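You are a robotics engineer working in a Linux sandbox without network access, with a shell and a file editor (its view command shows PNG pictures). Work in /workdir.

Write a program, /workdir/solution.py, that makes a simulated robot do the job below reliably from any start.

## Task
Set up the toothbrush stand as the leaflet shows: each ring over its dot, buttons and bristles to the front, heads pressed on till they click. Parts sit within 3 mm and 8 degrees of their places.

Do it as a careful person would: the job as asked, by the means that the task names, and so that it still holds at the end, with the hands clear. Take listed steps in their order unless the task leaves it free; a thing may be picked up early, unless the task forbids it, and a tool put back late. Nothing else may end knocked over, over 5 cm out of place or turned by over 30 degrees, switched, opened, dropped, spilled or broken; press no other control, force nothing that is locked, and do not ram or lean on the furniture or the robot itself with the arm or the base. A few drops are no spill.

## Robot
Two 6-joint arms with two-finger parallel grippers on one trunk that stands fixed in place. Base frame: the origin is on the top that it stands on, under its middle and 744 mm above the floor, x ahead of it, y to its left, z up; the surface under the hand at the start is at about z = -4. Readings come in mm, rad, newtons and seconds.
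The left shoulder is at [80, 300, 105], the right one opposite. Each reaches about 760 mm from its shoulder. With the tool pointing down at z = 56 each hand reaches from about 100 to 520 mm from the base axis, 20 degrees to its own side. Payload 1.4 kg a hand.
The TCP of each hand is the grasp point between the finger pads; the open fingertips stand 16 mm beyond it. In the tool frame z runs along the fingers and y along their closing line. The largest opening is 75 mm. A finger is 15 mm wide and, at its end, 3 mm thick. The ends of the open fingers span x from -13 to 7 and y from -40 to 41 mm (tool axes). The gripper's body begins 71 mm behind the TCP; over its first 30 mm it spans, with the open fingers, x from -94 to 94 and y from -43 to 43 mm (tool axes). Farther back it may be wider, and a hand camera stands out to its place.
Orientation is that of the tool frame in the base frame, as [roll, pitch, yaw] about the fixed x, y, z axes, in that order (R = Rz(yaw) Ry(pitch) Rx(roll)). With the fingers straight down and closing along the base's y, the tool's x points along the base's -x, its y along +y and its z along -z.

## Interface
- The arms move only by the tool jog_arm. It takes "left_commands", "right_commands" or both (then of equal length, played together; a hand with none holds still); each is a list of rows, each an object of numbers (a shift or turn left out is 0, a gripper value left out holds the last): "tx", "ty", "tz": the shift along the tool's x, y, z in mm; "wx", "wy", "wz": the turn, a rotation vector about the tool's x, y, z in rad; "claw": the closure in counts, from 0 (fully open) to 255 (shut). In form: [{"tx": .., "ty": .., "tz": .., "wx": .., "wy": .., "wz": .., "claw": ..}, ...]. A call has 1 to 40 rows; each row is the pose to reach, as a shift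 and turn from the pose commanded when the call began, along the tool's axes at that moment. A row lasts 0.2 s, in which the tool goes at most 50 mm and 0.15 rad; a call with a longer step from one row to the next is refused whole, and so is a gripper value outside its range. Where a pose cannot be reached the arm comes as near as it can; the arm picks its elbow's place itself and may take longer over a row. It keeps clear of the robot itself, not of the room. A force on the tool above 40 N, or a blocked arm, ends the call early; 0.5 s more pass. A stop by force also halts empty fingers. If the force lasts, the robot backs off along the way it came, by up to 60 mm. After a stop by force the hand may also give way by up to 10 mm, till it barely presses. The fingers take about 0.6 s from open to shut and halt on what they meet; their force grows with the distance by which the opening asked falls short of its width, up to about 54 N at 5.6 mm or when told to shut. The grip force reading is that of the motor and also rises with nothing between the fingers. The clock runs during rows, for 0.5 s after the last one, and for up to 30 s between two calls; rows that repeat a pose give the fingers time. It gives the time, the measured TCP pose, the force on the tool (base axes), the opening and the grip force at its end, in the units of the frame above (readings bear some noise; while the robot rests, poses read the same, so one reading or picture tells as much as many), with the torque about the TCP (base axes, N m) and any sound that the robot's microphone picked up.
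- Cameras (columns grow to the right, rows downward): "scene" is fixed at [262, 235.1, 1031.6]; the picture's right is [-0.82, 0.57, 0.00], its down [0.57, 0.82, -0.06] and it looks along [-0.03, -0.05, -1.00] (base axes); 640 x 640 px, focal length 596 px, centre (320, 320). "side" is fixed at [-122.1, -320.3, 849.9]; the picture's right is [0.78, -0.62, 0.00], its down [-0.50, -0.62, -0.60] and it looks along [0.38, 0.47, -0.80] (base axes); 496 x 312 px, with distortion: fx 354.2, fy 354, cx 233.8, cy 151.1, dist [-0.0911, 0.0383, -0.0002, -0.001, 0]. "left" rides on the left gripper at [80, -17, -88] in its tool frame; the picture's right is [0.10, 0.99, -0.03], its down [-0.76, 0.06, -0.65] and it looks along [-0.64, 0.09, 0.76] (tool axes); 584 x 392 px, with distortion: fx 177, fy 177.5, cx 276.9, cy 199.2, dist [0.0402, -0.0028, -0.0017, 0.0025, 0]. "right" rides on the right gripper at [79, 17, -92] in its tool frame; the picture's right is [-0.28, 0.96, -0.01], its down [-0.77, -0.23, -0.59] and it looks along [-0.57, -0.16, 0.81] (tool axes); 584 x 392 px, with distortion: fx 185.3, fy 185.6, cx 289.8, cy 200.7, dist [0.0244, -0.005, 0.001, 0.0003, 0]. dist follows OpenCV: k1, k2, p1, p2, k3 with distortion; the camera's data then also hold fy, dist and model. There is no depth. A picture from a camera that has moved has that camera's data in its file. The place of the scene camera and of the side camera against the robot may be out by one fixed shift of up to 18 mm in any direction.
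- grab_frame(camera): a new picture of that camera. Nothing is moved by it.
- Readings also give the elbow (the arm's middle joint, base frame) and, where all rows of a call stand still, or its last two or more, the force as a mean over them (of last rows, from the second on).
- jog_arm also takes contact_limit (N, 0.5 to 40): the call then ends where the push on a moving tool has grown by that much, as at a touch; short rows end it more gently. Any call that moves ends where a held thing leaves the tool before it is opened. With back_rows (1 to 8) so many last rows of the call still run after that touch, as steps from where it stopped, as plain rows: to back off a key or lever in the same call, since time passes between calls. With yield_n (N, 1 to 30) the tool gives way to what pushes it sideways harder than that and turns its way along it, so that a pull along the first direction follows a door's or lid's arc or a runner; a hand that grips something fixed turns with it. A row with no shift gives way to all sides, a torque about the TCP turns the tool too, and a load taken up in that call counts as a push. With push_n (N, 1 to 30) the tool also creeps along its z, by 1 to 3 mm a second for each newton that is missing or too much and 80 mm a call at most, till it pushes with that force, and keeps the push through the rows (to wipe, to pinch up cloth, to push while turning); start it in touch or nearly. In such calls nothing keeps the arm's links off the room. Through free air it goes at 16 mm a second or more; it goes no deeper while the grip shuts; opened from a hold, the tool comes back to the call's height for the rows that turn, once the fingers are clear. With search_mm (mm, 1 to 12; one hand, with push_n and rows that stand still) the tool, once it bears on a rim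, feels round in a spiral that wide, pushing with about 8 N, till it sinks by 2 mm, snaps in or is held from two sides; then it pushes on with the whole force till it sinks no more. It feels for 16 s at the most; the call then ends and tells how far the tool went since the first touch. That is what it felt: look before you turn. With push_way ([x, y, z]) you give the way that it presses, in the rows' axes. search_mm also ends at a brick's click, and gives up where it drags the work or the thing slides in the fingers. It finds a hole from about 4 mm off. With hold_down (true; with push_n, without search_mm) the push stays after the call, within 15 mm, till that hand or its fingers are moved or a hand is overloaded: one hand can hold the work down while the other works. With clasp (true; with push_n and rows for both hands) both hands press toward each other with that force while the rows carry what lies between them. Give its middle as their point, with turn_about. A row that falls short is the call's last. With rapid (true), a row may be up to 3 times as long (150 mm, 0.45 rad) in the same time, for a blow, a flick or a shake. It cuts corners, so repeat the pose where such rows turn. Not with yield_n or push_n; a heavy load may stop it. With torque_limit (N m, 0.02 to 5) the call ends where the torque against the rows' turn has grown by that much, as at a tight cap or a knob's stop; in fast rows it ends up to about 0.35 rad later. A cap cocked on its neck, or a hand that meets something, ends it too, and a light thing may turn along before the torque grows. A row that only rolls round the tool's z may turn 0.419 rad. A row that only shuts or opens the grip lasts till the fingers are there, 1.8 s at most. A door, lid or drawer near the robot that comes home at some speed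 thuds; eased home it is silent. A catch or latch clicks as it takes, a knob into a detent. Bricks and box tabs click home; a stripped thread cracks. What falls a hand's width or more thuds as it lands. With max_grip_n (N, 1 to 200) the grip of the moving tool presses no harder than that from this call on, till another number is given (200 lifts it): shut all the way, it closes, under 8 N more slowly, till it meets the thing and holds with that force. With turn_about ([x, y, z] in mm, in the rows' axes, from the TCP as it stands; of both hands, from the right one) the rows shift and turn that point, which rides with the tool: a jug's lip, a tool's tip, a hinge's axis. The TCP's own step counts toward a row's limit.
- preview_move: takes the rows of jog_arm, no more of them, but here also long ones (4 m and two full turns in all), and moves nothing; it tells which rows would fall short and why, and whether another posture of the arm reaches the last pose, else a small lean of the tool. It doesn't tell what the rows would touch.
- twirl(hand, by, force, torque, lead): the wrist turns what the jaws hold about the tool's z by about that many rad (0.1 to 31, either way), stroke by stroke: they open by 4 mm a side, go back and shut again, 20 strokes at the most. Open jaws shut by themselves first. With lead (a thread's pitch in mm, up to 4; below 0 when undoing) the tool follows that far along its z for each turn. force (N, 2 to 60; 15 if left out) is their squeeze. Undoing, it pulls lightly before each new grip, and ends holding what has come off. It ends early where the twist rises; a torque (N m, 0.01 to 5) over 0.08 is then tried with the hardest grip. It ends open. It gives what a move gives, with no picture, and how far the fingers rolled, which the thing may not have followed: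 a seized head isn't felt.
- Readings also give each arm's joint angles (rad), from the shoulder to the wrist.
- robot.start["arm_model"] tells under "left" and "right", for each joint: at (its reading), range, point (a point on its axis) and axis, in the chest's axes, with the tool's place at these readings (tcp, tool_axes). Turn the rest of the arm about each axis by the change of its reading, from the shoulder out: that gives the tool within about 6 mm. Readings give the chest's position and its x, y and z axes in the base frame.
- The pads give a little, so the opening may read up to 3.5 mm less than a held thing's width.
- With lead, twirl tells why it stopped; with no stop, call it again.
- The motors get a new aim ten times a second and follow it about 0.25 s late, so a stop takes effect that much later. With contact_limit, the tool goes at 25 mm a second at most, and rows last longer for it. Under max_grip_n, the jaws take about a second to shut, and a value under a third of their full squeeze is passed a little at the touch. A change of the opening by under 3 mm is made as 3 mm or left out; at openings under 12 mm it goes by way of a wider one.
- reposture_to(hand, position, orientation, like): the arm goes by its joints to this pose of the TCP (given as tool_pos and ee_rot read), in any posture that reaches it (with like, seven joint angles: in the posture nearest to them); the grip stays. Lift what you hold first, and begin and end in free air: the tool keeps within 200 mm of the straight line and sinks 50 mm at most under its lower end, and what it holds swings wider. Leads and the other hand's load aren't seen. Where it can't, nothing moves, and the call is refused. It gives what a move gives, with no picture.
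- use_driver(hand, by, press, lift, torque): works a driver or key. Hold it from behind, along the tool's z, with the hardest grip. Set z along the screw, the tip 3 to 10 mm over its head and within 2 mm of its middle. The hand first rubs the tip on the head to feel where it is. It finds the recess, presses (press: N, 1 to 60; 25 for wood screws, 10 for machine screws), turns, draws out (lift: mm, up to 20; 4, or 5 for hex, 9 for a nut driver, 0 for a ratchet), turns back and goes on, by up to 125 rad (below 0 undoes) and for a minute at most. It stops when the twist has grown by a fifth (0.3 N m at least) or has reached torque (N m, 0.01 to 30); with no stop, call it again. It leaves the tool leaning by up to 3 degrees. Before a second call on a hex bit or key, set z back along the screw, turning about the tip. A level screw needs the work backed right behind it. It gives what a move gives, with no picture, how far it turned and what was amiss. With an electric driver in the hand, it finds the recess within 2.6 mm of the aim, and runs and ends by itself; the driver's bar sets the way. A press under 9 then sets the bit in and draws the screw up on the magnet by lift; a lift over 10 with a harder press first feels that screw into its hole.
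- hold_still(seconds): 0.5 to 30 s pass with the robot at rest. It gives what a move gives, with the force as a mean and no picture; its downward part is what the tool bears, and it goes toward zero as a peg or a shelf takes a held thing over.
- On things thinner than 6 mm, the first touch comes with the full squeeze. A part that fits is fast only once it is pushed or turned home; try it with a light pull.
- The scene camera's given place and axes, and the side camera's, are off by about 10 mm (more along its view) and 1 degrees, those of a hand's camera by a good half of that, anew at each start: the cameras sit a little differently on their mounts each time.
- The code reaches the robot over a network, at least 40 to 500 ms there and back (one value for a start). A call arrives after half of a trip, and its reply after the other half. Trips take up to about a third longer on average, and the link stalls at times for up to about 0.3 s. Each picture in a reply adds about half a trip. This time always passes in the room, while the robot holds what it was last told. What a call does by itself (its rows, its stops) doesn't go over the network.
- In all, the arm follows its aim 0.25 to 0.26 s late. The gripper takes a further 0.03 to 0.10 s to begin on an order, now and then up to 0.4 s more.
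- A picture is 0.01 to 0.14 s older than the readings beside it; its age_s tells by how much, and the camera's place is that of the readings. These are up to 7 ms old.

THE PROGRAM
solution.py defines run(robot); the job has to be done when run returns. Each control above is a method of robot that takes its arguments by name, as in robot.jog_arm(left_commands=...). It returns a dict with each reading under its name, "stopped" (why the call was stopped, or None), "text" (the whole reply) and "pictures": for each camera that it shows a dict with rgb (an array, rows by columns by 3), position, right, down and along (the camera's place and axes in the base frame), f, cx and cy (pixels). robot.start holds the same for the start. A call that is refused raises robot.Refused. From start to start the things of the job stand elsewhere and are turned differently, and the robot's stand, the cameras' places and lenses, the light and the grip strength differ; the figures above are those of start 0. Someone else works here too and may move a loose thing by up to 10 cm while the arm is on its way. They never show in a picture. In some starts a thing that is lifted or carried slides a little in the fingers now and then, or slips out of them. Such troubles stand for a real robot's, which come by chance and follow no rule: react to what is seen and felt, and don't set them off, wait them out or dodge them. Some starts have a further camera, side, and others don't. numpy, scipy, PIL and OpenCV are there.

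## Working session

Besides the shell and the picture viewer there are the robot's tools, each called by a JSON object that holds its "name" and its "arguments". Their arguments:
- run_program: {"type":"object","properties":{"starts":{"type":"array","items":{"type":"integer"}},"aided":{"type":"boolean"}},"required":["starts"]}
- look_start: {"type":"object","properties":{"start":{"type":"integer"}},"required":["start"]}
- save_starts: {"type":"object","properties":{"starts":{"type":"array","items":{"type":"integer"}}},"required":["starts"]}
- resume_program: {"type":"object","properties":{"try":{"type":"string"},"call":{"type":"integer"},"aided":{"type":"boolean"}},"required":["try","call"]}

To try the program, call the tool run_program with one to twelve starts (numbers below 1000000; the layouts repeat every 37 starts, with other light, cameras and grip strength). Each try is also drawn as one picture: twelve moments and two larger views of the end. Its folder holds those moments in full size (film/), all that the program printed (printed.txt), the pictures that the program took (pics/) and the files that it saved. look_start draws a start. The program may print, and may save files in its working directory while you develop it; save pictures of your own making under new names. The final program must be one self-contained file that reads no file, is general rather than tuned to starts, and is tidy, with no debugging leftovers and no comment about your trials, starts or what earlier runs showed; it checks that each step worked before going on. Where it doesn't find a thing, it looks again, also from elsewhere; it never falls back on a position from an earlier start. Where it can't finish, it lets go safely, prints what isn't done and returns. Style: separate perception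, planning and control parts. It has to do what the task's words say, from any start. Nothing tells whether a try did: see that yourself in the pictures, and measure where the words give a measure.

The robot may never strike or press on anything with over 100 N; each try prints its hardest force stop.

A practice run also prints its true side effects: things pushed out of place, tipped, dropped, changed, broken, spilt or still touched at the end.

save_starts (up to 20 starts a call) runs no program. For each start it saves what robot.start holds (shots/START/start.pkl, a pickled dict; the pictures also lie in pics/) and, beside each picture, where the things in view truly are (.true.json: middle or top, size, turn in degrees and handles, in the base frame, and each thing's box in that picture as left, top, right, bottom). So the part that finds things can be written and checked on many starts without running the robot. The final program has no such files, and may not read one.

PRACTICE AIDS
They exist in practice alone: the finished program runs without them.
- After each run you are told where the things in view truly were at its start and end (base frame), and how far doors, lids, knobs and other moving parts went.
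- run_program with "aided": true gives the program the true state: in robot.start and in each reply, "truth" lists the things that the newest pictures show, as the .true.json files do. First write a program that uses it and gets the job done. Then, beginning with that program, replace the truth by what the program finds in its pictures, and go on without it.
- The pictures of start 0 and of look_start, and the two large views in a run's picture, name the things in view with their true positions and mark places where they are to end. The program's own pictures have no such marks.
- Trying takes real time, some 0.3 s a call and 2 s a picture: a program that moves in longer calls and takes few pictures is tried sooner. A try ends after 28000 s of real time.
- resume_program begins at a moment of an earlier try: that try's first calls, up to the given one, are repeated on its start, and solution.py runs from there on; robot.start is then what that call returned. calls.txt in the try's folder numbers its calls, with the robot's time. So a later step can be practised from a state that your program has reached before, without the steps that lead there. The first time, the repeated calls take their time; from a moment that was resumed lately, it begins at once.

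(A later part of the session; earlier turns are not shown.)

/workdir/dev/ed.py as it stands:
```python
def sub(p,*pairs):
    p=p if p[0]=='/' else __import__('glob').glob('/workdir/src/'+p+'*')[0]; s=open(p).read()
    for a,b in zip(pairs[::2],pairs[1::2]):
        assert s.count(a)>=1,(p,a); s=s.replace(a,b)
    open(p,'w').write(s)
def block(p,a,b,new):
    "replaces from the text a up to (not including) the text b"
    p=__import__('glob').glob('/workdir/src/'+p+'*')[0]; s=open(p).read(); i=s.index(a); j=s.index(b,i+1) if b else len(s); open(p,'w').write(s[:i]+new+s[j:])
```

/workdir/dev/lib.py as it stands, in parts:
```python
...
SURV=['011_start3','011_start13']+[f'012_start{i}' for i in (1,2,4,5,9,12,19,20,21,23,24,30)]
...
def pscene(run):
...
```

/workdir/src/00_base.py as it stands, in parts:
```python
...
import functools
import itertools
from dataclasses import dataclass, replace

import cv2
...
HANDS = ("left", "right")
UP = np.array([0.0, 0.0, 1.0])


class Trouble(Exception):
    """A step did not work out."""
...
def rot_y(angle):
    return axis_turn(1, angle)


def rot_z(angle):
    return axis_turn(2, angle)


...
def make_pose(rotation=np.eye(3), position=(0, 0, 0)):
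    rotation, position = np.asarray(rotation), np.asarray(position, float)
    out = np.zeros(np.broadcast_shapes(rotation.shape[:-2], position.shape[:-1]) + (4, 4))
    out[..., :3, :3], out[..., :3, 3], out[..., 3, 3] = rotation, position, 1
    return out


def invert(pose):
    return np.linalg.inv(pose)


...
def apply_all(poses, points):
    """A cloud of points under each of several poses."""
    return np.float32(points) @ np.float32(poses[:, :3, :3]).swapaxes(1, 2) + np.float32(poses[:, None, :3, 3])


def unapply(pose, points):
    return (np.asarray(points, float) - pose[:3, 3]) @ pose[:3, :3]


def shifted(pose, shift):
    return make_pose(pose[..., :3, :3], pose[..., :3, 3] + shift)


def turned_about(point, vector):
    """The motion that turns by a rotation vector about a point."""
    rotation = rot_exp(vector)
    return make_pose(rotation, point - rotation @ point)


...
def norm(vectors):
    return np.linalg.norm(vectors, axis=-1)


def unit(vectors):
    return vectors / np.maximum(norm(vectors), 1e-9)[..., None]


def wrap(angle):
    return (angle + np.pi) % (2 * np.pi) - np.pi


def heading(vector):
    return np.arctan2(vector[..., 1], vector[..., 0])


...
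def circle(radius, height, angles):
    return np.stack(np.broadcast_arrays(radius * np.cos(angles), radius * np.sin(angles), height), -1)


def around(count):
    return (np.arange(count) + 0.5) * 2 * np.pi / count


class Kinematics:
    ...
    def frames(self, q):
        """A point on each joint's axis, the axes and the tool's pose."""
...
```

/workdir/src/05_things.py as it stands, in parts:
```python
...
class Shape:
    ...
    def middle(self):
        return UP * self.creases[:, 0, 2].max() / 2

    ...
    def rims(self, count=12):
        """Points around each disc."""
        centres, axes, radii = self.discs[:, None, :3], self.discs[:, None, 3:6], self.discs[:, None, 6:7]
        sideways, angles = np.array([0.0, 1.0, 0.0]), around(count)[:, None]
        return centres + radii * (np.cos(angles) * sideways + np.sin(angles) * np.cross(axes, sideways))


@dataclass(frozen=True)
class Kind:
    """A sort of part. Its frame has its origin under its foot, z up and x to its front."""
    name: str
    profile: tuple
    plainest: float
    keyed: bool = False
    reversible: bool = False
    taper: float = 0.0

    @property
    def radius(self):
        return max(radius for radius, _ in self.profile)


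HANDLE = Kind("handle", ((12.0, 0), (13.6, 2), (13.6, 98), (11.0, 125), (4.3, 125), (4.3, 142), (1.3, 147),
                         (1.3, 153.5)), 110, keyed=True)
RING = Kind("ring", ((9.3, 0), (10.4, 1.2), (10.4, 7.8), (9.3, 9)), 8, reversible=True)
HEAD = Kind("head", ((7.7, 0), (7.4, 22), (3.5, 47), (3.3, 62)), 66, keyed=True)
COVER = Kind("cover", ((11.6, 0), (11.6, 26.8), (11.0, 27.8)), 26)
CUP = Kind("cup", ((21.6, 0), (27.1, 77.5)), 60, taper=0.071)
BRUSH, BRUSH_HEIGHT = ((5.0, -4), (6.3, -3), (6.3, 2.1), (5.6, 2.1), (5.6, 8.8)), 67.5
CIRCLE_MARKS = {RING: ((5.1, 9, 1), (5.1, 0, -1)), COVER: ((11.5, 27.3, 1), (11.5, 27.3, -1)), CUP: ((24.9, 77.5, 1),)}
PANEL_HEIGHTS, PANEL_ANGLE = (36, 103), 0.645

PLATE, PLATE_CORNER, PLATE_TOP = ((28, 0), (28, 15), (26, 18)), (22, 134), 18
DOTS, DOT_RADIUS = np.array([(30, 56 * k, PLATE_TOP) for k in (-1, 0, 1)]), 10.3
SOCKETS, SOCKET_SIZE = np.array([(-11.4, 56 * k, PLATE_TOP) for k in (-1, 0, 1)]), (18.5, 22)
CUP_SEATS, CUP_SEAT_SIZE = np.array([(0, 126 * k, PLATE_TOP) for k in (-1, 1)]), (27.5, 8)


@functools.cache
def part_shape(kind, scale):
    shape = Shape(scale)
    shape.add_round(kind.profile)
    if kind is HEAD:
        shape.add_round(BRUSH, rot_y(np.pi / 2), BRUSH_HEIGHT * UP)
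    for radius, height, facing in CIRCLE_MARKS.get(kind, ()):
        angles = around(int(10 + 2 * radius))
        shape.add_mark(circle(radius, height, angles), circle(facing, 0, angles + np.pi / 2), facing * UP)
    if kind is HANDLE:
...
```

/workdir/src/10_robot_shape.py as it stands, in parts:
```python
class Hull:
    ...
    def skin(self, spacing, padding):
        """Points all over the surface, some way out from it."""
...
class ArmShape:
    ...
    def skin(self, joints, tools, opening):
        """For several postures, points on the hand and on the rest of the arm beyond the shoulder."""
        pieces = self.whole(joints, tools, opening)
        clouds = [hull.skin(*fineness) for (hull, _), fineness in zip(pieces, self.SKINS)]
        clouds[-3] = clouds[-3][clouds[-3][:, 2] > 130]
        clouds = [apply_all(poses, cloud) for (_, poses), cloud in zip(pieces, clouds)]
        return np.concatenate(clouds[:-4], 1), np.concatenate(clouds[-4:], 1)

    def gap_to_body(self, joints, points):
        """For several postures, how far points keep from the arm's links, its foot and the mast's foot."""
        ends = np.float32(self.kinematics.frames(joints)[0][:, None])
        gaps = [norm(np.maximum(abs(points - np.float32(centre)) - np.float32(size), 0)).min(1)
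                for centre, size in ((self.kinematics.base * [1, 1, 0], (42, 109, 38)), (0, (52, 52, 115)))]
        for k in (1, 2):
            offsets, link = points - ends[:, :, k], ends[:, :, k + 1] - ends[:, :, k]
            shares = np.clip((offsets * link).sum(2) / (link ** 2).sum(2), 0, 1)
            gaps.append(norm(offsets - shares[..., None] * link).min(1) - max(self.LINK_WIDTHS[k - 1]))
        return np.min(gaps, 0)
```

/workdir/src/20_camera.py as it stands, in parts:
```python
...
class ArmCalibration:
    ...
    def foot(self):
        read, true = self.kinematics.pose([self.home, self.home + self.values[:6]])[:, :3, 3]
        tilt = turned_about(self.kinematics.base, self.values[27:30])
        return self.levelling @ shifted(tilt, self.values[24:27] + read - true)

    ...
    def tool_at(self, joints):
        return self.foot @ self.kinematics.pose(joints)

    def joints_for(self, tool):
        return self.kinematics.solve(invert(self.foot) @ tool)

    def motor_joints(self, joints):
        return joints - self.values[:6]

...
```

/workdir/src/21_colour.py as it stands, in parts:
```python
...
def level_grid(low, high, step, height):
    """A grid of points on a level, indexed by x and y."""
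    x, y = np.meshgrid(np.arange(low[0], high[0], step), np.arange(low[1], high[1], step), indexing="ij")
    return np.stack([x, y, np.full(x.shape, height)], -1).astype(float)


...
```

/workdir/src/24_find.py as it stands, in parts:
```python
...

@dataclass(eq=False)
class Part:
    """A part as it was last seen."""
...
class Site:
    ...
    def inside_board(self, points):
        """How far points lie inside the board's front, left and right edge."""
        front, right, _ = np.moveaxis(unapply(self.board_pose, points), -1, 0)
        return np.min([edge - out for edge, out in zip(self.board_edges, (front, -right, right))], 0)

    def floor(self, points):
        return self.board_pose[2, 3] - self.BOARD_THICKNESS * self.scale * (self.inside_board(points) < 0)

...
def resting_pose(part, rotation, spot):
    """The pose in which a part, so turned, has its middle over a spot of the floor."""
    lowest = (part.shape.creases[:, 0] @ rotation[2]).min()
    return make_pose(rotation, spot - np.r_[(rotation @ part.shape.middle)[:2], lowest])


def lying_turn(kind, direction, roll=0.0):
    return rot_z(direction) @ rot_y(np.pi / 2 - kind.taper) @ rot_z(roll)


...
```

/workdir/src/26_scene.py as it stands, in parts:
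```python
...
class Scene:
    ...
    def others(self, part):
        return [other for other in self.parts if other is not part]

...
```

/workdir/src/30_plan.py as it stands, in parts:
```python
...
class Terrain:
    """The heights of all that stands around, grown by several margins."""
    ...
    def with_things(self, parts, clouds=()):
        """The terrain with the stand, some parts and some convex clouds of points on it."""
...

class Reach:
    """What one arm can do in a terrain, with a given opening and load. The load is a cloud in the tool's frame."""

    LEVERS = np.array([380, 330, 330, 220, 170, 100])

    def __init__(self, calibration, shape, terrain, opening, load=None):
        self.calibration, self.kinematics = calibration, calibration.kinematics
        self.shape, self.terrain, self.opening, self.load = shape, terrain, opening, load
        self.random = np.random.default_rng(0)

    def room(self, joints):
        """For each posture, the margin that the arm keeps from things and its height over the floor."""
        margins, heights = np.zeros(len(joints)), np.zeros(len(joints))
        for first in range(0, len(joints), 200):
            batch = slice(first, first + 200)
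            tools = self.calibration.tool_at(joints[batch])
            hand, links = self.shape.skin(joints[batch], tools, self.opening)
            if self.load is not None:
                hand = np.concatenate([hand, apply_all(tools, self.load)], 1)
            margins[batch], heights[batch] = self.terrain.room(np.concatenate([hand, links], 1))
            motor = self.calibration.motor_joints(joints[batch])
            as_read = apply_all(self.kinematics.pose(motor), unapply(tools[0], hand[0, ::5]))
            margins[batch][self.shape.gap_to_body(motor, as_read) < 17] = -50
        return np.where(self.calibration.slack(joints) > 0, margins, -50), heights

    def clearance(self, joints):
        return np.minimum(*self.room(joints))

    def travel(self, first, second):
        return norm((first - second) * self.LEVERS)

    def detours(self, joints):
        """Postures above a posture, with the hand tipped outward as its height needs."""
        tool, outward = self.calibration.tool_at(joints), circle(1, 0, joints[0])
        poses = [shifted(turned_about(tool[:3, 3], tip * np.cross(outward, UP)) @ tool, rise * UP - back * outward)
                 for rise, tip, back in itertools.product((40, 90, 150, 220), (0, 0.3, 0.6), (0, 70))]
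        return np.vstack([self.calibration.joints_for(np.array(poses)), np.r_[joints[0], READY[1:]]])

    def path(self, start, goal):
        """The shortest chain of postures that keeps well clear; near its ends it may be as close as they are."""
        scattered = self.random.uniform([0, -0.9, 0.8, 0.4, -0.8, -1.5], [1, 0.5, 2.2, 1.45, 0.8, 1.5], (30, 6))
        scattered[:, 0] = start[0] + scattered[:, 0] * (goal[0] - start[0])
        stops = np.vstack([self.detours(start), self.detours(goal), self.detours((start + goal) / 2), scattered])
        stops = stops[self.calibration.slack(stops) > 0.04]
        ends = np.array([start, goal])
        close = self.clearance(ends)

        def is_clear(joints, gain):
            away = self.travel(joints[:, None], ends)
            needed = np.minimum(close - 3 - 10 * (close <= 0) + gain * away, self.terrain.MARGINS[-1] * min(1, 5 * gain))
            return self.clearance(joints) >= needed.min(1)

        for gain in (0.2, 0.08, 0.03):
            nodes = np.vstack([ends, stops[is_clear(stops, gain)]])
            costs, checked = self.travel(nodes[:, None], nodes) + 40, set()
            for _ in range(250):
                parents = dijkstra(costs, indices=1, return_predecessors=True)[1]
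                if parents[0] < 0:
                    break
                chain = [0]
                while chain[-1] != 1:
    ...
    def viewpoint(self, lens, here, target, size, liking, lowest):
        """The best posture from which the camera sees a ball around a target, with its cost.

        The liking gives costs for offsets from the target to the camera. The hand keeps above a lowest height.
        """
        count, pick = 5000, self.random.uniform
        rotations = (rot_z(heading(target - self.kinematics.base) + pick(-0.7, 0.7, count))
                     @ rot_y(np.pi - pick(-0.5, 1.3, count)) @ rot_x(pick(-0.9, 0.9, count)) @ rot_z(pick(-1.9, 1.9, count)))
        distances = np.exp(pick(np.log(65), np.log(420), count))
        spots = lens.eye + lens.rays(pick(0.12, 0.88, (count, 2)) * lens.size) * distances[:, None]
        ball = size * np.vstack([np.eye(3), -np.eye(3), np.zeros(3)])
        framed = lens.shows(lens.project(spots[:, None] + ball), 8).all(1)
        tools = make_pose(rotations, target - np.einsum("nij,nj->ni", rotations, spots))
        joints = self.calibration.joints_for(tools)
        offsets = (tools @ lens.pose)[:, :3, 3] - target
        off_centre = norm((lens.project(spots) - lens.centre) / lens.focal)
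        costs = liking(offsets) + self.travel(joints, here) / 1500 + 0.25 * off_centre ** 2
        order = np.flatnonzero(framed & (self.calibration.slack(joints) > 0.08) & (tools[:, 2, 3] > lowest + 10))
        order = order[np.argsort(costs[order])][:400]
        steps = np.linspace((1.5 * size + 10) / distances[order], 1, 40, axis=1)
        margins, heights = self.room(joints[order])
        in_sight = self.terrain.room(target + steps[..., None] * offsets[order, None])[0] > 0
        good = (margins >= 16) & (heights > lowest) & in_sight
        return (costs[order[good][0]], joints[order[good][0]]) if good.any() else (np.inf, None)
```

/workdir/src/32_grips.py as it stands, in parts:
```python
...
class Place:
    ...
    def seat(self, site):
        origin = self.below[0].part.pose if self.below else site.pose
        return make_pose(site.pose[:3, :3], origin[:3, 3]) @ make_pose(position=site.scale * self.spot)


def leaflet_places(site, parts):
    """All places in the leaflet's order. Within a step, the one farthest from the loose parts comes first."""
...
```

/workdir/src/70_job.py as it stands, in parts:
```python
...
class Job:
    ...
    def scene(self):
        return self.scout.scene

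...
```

```bash
cd /workdir/dev && python3 - <<'EOF'
from ed import *
sub('00','import itertools\n','import itertools\nimport re\n')
block('10','    def gap_to_body',None,'''    def gap_to_body(self, joints, hand):
        """For several postures, how far points on the hand keep from the arm's links, its foot and the mast's foot."""
        ends, _, tools = self.kinematics.frames(joints)
        ends, points = np.float32(ends[:, None]), apply_all(tools, hand)
        gaps = []
        for centre, size in ((self.kinematics.base * [1, 1, 0], (22, 89, 18)), (0, (30, 30, 100))):
            gaps.append(norm(np.maximum(abs(points - np.float32(centre)) - np.float32(size), 0)).min(1) - 20)
        for k in (1, 2):
            offsets, link = points - ends[:, :, k], ends[:, :, k + 1] - ends[:, :, k]
            shares = np.clip((offsets * link).sum(2) / (link ** 2).sum(2), 0, 1)
            gaps.append(norm(offsets - shares[..., None] * link).min(1) - max(self.LINK_WIDTHS[k - 1]))
        return np.min(gaps, 0)
''')
block('30','class Reach:','    def travel(','''class Reach:
    """What one arm can do in a terrain, with a given opening and load. The load is a cloud in the tool's frame."""

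    LEVERS = np.array([380, 330, 330, 220, 170, 100])
    BODY_GAP = 17.0

    def __init__(self, calibration, shape, terrain, opening, load=None):
        self.calibration, self.kinematics = calibration, calibration.kinematics
        self.shape, self.terrain, self.opening, self.load = shape, terrain, opening, load

    def room(self, joints):
        """For each posture: the margin from things, the height over the floor and the spare gap to the robot itself."""
        margins, heights, gaps = np.zeros((3, len(joints)))
        for first in range(0, len(joints), 200):
            batch = slice(first, first + 200)
            tools = self.calibration.tool_at(joints[batch])
            hand, links = self.shape.skin(joints[batch], tools, self.opening)
            motor = self.calibration.motor_joints(joints[batch])
            gaps[batch] = self.shape.gap_to_body(motor, unapply(tools[0], hand[0, ::5])) - self.BODY_GAP
            load = [] if self.load is None else [apply_all(tools, self.load)]
            margins[batch], heights[batch] = self.terrain.room(np.concatenate([hand, links] + load, 1))
        return np.array([np.where(self.calibration.slack(joints) > 0, margins, -50), heights, gaps])

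    def clearance(self, joints):
        return self.room(joints).min(0)

''')
block('30','    def detours(','        for gain in','''    def detours(self, joints):
        """Postures above a posture, with the hand tipped outward as its height needs."""
        tool, outward = self.calibration.tool_at(joints), circle(1, 0, joints[0])
        moves = list(itertools.product((40, 90, 150, 220), (0, 0.3, 0.6), (0, -70))) + [(20, 0, 50), (70, 0, 70)]
        poses = [shifted(turned_about(tool[:3, 3], tip * np.cross(outward, UP)) @ tool, rise * UP + out * outward)
                 for rise, tip, out in moves]
        return np.vstack([self.calibration.joints_for(np.array(poses)), np.r_[joints[0], READY[1:]]])

    def path(self, start, goal):
        """The shortest chain of postures that keeps well clear; near its ends it may be as close as they are."""
        if self.calibration.slack(goal) <= 0:
            raise Trouble("the goal is out of reach")
        scattered = CHANCE.uniform([0, -0.9, 0.8, 0.4, -0.8, -1.5], [1, 0.5, 2.2, 1.45, 0.8, 1.5], (30, 6))
        scattered[:, 0] = start[0] + scattered[:, 0] * (goal[0] - start[0])
        stops = np.vstack([self.detours(start), self.detours(goal), self.detours((start + goal) / 2), scattered])
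        stops = stops[self.calibration.slack(stops) > 0.04]
        ends = np.array([start, goal])
        least = self.room(ends) - [[3], [3], [1]]
        least[0] -= 10 * (least[0] <= -3)

        def is_clear(joints, gain):
            needed = (least[:, None] + gain * self.travel(joints[:, None], ends)).min(2)
            return (self.room(joints) >= np.minimum(needed, min(1, 5 * gain) * np.array([[22], [22], [10]]))).all(0)

''')
sub('30','self.random.uniform','CHANCE.uniform','''        margins, heights = self.room(joints[order])
''','''        margins, heights, gaps = self.room(joints[order])
''','(heights > lowest) & in_sight','(heights > lowest) & (gaps > 10) & in_sight')
sub('00','UP = np.array([0.0, 0.0, 1.0])\n','UP = np.array([0.0, 0.0, 1.0])\nCHANCE = np.random.default_rng(0)\n')
block('32','@dataclass(frozen=True)\nclass Hold','@dataclass(eq=False)\nclass Place','''@dataclass(frozen=True)
class Handling:
    """How a kind of part is handled: the squeeze, the usual lean of the hand, and how deep it goes into its seat.

    Each hold is a height on the part's axis, and how far beyond the TCP that point lies.
    """
    squeeze: float
    lean: float
    plunge: float
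    holds: tuple


HANDLINGS = {HANDLE: Handling(200, 0.4, 22, ((92, 6), (60, 8))),
             RING: Handling(15, 0.3, 29, ((4.5, 13.5),)),
             HEAD: Handling(200, 0.3, 20, ((22, 7), (16, 11.5))),
             COVER: Handling(10, 0.4, 25, ((19, 9), (14, 12))),
             CUP: Handling(15, 0.3, 8, ((64, 0), (42, 8), (20, 10)))}
LEANS, BEARINGS = np.radians(np.arange(-180, 180, 6)), np.radians(np.arange(0, 360, 7.5))
SPUN = np.add.outer(*[np.arange(len(BEARINGS))] * 2) % len(BEARINGS)
HOVER, SNAP_TRAVEL = 13.0, 9.0


class Hold:
    """One way to hold a part: its width there, the opening to approach it with, and all grips.

    The grips are tool poses in the part's frame, by lean and bearing; the fingers close across its axis.
    """

    def __init__(self, part, height, depth, play):
        scale, (radii, heights) = part.shape.scale, np.transpose(part.kind.profile)
        self.width = 2 * scale * np.interp(height, heights, radii)
        self.opening = 2 * max(part.kind.radius * scale, 9.5) + play
        rotations = rot_z(BEARINGS) @ rot_y(np.pi - LEANS)[:, None]
        self.grips = make_pose(rotations, height * scale * UP - depth * rotations[..., 2])
        x, _, z = np.moveaxis(apply_all(invert(self.grips[:, 0]), part.shape.rims().reshape(-1, 3)), 2, 0)
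        self.fits_hand = ~((z < -60) & ((x < 12) | (x > 55))).any(1, keepdims=True)


@dataclass
class Transfer:
    """A plan to move a part: the hand, the tool's pose in the part's frame, and the pose that the part is left in."""
    cost: float
    hand: str
    hold: Hold
    grip: np.ndarray
    goal: np.ndarray
    to_seat: bool


class GripPlanner:
    """Plans how a part, held in one way, gets to its seat: at once, or by way of a rest on the floor."""

    def __init__(self, part, hold, reaches):
        self.part, self.hold, self.reaches = part, hold, reaches

    def grip_costs(self, hand, pose, rise, accepts=None):
        """How awkward each grip is with the part in a pose, and lifted from there; infinite where it cannot be done.

        Where there are few others, grips close to the robot's body count too, if the robot accepts them.
        """
        reach, tools = self.reaches[hand], pose @ self.hold.grips
        joints, lifted = (reach.calibration.joints_for(shifted(tools, height * UP)) for height in (0, rise))
        slack, slant = reach.calibration.slack(np.array([joints, lifted])).min(0), abs(tools[..., 2, 1])
        able = (slack > 0.05) & (tools[..., 2, 2] < 0.3) & (slant < 0.45) & self.hold.fits_hand
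        able &= reach.travel(joints, lifted) < 40 + 4 * rise
        joints, lifted = joints[able], lifted[able]
        margins, heights, gaps = reach.room(joints)
        costs = (np.where((margins > 0) & (heights > -0.8) & (gaps > -28), 12 / np.maximum(margins, 1) ** 1.5, np.inf)
                 + 0.4 * np.maximum(1.5 - heights, 0) + 0.07 * np.maximum(12 - gaps, 0) + 0.04 / slack[able]
                 + 3 * slant[able] + 0.4 * joints[:, 4] ** 4)
        tight = np.flatnonzero(np.isfinite(costs) & (gaps < 3))
        asked = 60 if accepts and np.isfinite(costs).sum() - len(tight) < 40 else 0
        for rank, k in enumerate(tight[np.argsort(costs[tight])]):
            if rank >= asked or not accepts(hand, [lifted[k], joints[k]]):
                costs[k] = np.inf
        out = np.full(able.shape, np.inf)
        out[able] = costs + (norm(pose[:2, 3] - reach.kinematics.base[:2]) / 530) ** 6
        return out

    def station(self, pose, rise, accepts=None):
        """Grip costs by hand, lean and bearing."""
        return np.array([self.grip_costs(hand, pose, rise, accepts) for hand in HANDS])

    @staticmethod
    def link(first, second):
        """The costs of going between two stations, by hand, lean, bearing and spin about the part's axis."""
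        return first[..., None] + second[..., SPUN]

    def best(self, costs, pose, to_seat):
        hand, lean, bearing, spin = np.unravel_index(costs.argmin(), costs.shape)
        return Transfer(costs.min(), HANDS[hand], self.hold, self.hold.grips[lean, bearing],
                        pose @ make_pose(rot_z(BEARINGS[spin])), to_seat)

    def plans(self, seat, rises, accepts):
        """Plans with ever more rests on the way. Of each, only the first transfer is given."""
        part, spins = self.part, abs(wrap(BEARINGS))
        facing = {HANDLE: 1.8 + 0.8 * spins, HEAD: np.inf}.get(part.kind, 0.0)
        facing = np.where(spins > 0.01, facing, 0)
        start = self.station(part.pose, rises[0], accepts)
        if not np.isfinite(start).any():
            return
        end = self.station(seat, rises[1]) + 0.8 * abs(LEANS - HANDLINGS[part.kind].lean)[:, None]
        if not (part.kind is HEAD and part.lying):
            yield self.best(self.link(start, end) + facing, seat, True)
        spots, uprights = self.free_spots(), []
        for turns in ([np.eye(3)], [lying_turn(part.kind, direction) for direction in around(6)]):
            plans = []
            for turn, spot in itertools.product(turns, spots):
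                pose = resting_pose(part, turn, spot)
                rest = self.station(pose, HOVER)
                onward = 3 + self.link(end + 0 * rest.min(), rest).min((0, 1, 2))
                onward = (onward[SPUN] + facing).min(1)
                for other, cost in uprights:
                    onward = np.minimum(onward, 3 + self.link(rest, other).min() + cost)
                if len(turns) == 1:
                    uprights.append((rest, onward.min()))
                plans.append(self.best(self.link(start, rest) + onward, pose, False))
            yield from sorted(plans, key=lambda plan: plan.cost)[:1]

    def free_spots(self):
        """A few spots of open floor that lie well for the arms."""
        terrain = self.reaches["left"].terrain
        site, size = terrain.scene.site, max(self.part.shape.middle[2], self.part.kind.radius) + 5
        spots = level_grid((140, -620), (470, 620), 15, 0).reshape(-1, 3)
        spots[:, 2], inside = site.floor(spots), site.inside_board(spots)
        spots = spots[(abs(inside) > size) & (inside > -130)]
        rings = [terrain.room(spots[:, None] + circle(radius, 3, around(24)))[0] >= 16
                 for radius in np.r_[0, size / 2, size + np.arange(0, 90, 15)]]
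        openness = np.logical_and.accumulate(rings).sum(0)
        ways = np.array([norm((spots - reach.kinematics.base)[:, :2]) for reach in self.reaches.values()])
        costs = np.where(openness >= 3, abs(ways - 310).min(0) / 30 + ways.max(0) / 150 - openness, np.inf)
        chosen = []
        while len(chosen) < 5 and np.isfinite(costs).any():
            chosen.append(spots[costs.argmin()])
            costs[norm(spots - chosen[-1]) < 90] = np.inf
        return chosen


def standoff(reach, tool):
    """A posture from which the open hand can slide to a tool pose along a straight line."""
    back = unit(tool[:3, 2] * [-1, -1, 0] + 0.01 * tool[:3, 0])
    outward = unit((tool[:3, 3] - reach.kinematics.base) * [1, 1, 0])
    best_cost, best = np.inf, None
    for direction in (-tool[:3, 2], UP, back + UP, back, UP + 0.5 * outward, UP + [0.6, 0, 0], 0.3 * UP + back,
                      UP - back, 0.3 * UP - back):
        distances = np.arange(0, 121, 6.0)
        joints = reach.calibration.joints_for(shifted(tool, distances[:, None] * unit(direction)))
        joints = joints[np.logical_and.accumulate(reach.calibration.slack(joints) > 0.005)]
        margins, heights, gaps = reach.room(joints)
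        for k in range(4, len(joints)):
            cost = (distances[k] / 60 + 16 / max(min(margins[k], heights[k], 16), 0.1) + 0.1 * max(-gaps[k], 0)
                    + 20 * (margins[:k] < min(margins[0], 4)).any() + max(min(gaps[0], 0) - gaps[:k + 1].min(), 0))
            if cost < best_cost - 0.1:
                best_cost, best = cost, joints[k]
    if best is None:
        raise Trouble("there is no room to draw the hand back")
    return best


''')
sub('32',"self.link(end + 0 * rest.min(), rest)","self.link(end, rest)")
EOF
cat > t46.py <<'EOF'
from harness import *
lib.debug=lambda *a:None
def plan(G,S,cal,sh,p,seat):
    TT=G.with_things(S.others(p)); best=None; asked=[]
    def acc(h,q): g=Reach(cal[h],sh[h],TT,hold.opening).room(np.array(q))[2]; asked.append(g.min()); return g.min()>-17
    for k,(play,hd) in enumerate(itertools.product((14,8),HANDLINGS[p.kind].holds)):
        hold=Hold(p,*hd,play); RR={h:Reach(cal[h],sh[h],TT,hold.opening) for h in HANDS}
        for x in GripPlanner(p,hold,RR).plans(seat,(25 if p.kind is HANDLE else 15,HANDLINGS[p.kind].plunge+HOVER),acc):
            x.cost+=k
            if best is None or x.cost<best.cost: best=x; best.k=k; best.gap=RR[x.hand].room(cal[x.hand].joints_for(p.pose@x.grip)[None])[2,0]; best.asked=len(asked)
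            if best.cost<7: return best
        if best and best.cost<12: return best
    return best
if __name__=='__main__':
  for r in SURV[int(sys.argv[1])::2]:
    t0=time.time(); V,cal,sh,S,T=pscene(r); G=Terrain(S); o=''; free=list(S.parts)
    for pl in leaflet_places(S.site,S.parts):
        best=[(plan(G,S,cal,sh,p,pl.seat(S.site)),p) for p in free if p.kind is pl.kind and p.colour==pl.colour]
        x,p=min(best,key=lambda a:a[0].cost if a[0] else np.inf); o+=' |'+p.kind.name[:2]
        for _ in range(4):
            if not x or x.cost>99: o+=f' NONE{p.middle.round()}'; break
            sp=heading((invert(pl.seat(S.site))@x.goal)[:3,0]); o+=' %s%.1f'%(x.hand[0].upper(),x.cost)+(' s%.1f'%sp if p.kind.keyed and abs(sp)>.01 else '')+(f' k{x.k}' if x.k else '')+(f' g{x.gap:.0f}/{x.asked}' if x.gap<3 else '')
            if x.to_seat: break
            p.pose=x.goal; o+=f' rest{p.middle.round()}'+'LY'*bool(p.lying); x=plan(G,S,cal,sh,p,pl.seat(S.site))
        free.remove(p); p.pose=pl.seat(S.site); pl.part=p
    print(r[-2:],S.site.pose[:3,3].round(),o,'%.0fs'%(time.time()-t0),flush=True)
EOF
(python3 t46.py 0 > /tmp/a.txt & python3 t46.py 1 > /tmp/b.txt; wait); cat /tmp/a.txt /tmp/b.txt
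```

```text
t3 [320. 105.   8.]  |ha L0.7 |ha L0.8 |ha L1.0 |ri L2.7 |ri L2.6 |ri L2.7 |he L2.1 |he R1.9 |he R1.4 |co L1.1 |co R1.8 |co R1.5 |cu R1.3 |cu L7.8 g-10/12 rest[155. 100.  23.]LY L2.4 11s
t1 [252. 191.   5.]  |ha L0.5 |ha L1.1 |ha L1.1 |ri L2.2 |ri L4.0 g0/60 |ri L2.3 |he L1.4 |he L1.7 |he L1.8 |co L1.4 |co L1.6 |co R1.9 |cu L0.9 |cu L0.9 7s
t4 [265.  54.   9.]  |ha L0.6 |ha L0.7 |ha L1.1 |ri L2.2 |ri L2.7 |ri L2.3 |he R1.6 |he R1.7 |he R1.4 |co R1.6 |co R1.4 |co R1.3 |cu L1.2 |cu R0.9 8s
t9 [267.  94.   4.]  |ha L0.7 |ha L1.1 |ha L1.1 |ri L2.4 |ri L2.4 |ri L2.3 |he R2.0 |he R2.0 |he R1.4 |co L1.7 |co R1.5 |co R1.4 |cu L1.1 |cu L1.4 8s
19 [285.  55.  -1.]  |ha L0.9 |ha L1.4 |ha L1.3 |ri L2.8 |ri L2.7 |ri L2.8 |he R1.7 |he R2.8 |he R1.4 |co R1.7 |co R1.9 |co R3.9 g-7/45 |cu L1.2 |cu R0.9 7s
21 [293.  44.   2.]  |ha L0.8 |ha L1.1 |ha L1.1 |ri L2.9 |ri L2.9 |ri L2.7 |he R1.5 |he R1.3 |he R1.2 |co R1.6 |co R1.4 |co R1.4 |cu L1.1 |cu R1.1 7s
24 [ 295. -192.    5.]  |ha R0.8 |ha R2.4 |ha L4.2 s1.2 |ri R2.2 |ri R2.6 |ri R2.8 |he R1.5 |he R1.6 |he R6.2 |co R1.1 |co R1.1 |co R5.4 rest[155.  -5.  10.] R1.1 |cu R0.9 |cu R1.1 8s
13 [ 226. -335.   -0.]  |ha R0.5 |ha R1.3 |ha R1.4 |ri R2.3 |ri R2.7 |ri R2.1 |he R1.2 |he R1.4 |he R1.4 |co R2.0 |co R4.6 rest[ 140. -590.   13.] R1.2 |co R5.0 rest[ 140. -605.   11.]LY R1.5 |cu R0.7 |cu R0.8 13s
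t2 [304.  68.   1.]  |ha L0.8 |ha L1.6 |ha L2.0 |ri L2.5 |ri L2.8 |ri L2.3 |he R1.8 |he R1.5 |he R1.3 |co L1.2 |co R1.4 |co R1.3 |cu L1.3 |cu R1.1 7s
t5 [316. 107.   6.]  |ha L0.6 |ha L2.3 |ha L3.8 s0.9 |ri L2.6 |ri L2.6 |ri L2.5 |he L2.1 |he R1.7 |he R1.4 |co L1.4 |co R1.8 |co R1.6 |cu R1.1 |cu L1.2 7s
12 [240. 169.   3.]  |ha L0.6 |ha L1.5 |ha L1.4 |ri L2.2 |ri L2.7 |ri L6.2 rest[335. 385.   7.] L2.5 |he L1.5 |he L1.7 |he R1.6 |co L1.4 |co L1.7 |co L6.0 rest[155. -95.   7.] L1.2 |cu L1.0 |cu L0.8 11s
20 [ 296. -277.    8.]  |ha R0.8 |ha R1.0 |ha R2.1 |ri R2.6 |ri R2.6 |ri R2.6 |he R1.1 |he R1.4 |he R2.2 |co R1.1 |co R1.2 |co R1.3 |cu R0.8 |cu R1.3 6s
23 [ 269. -273.    0.]  |ha R1.0 |ha R1.3 |ha R1.7 |ri R2.2 |ri R2.5 |ri R2.2 |he R1.3 |he R1.9 |he R2.4 |co R1.1 |co R1.3 |co R2.8 g-3/60 |cu R0.8 |cu R1.5 7s
30 [295. -22.   9.]  |ha L1.6 |ha L1.6 |ha L2.4 |ri L3.0 |ri L2.9 |ri L2.4 |he R1.4 |he R1.3 |he R1.1 |co R1.4 |co R1.4 |co L5.8 |cu L1.3 |cu R0.9 7s/workdir/src/30_plan.py:66: RuntimeWarning: invalid value encountered in cast
  index = np.clip(np.rint((clouds[..., :2] - np.float32(self.LOW)) / self.STEP).astype(np.int32),
/workdir/src/30_plan.py:66: RuntimeWarning: invalid value encountered in cast
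  index = np.clip(np.rint((clouds[..., :2] - np.float32(self.LOW)) / self.STEP).astype(np.int32),
```

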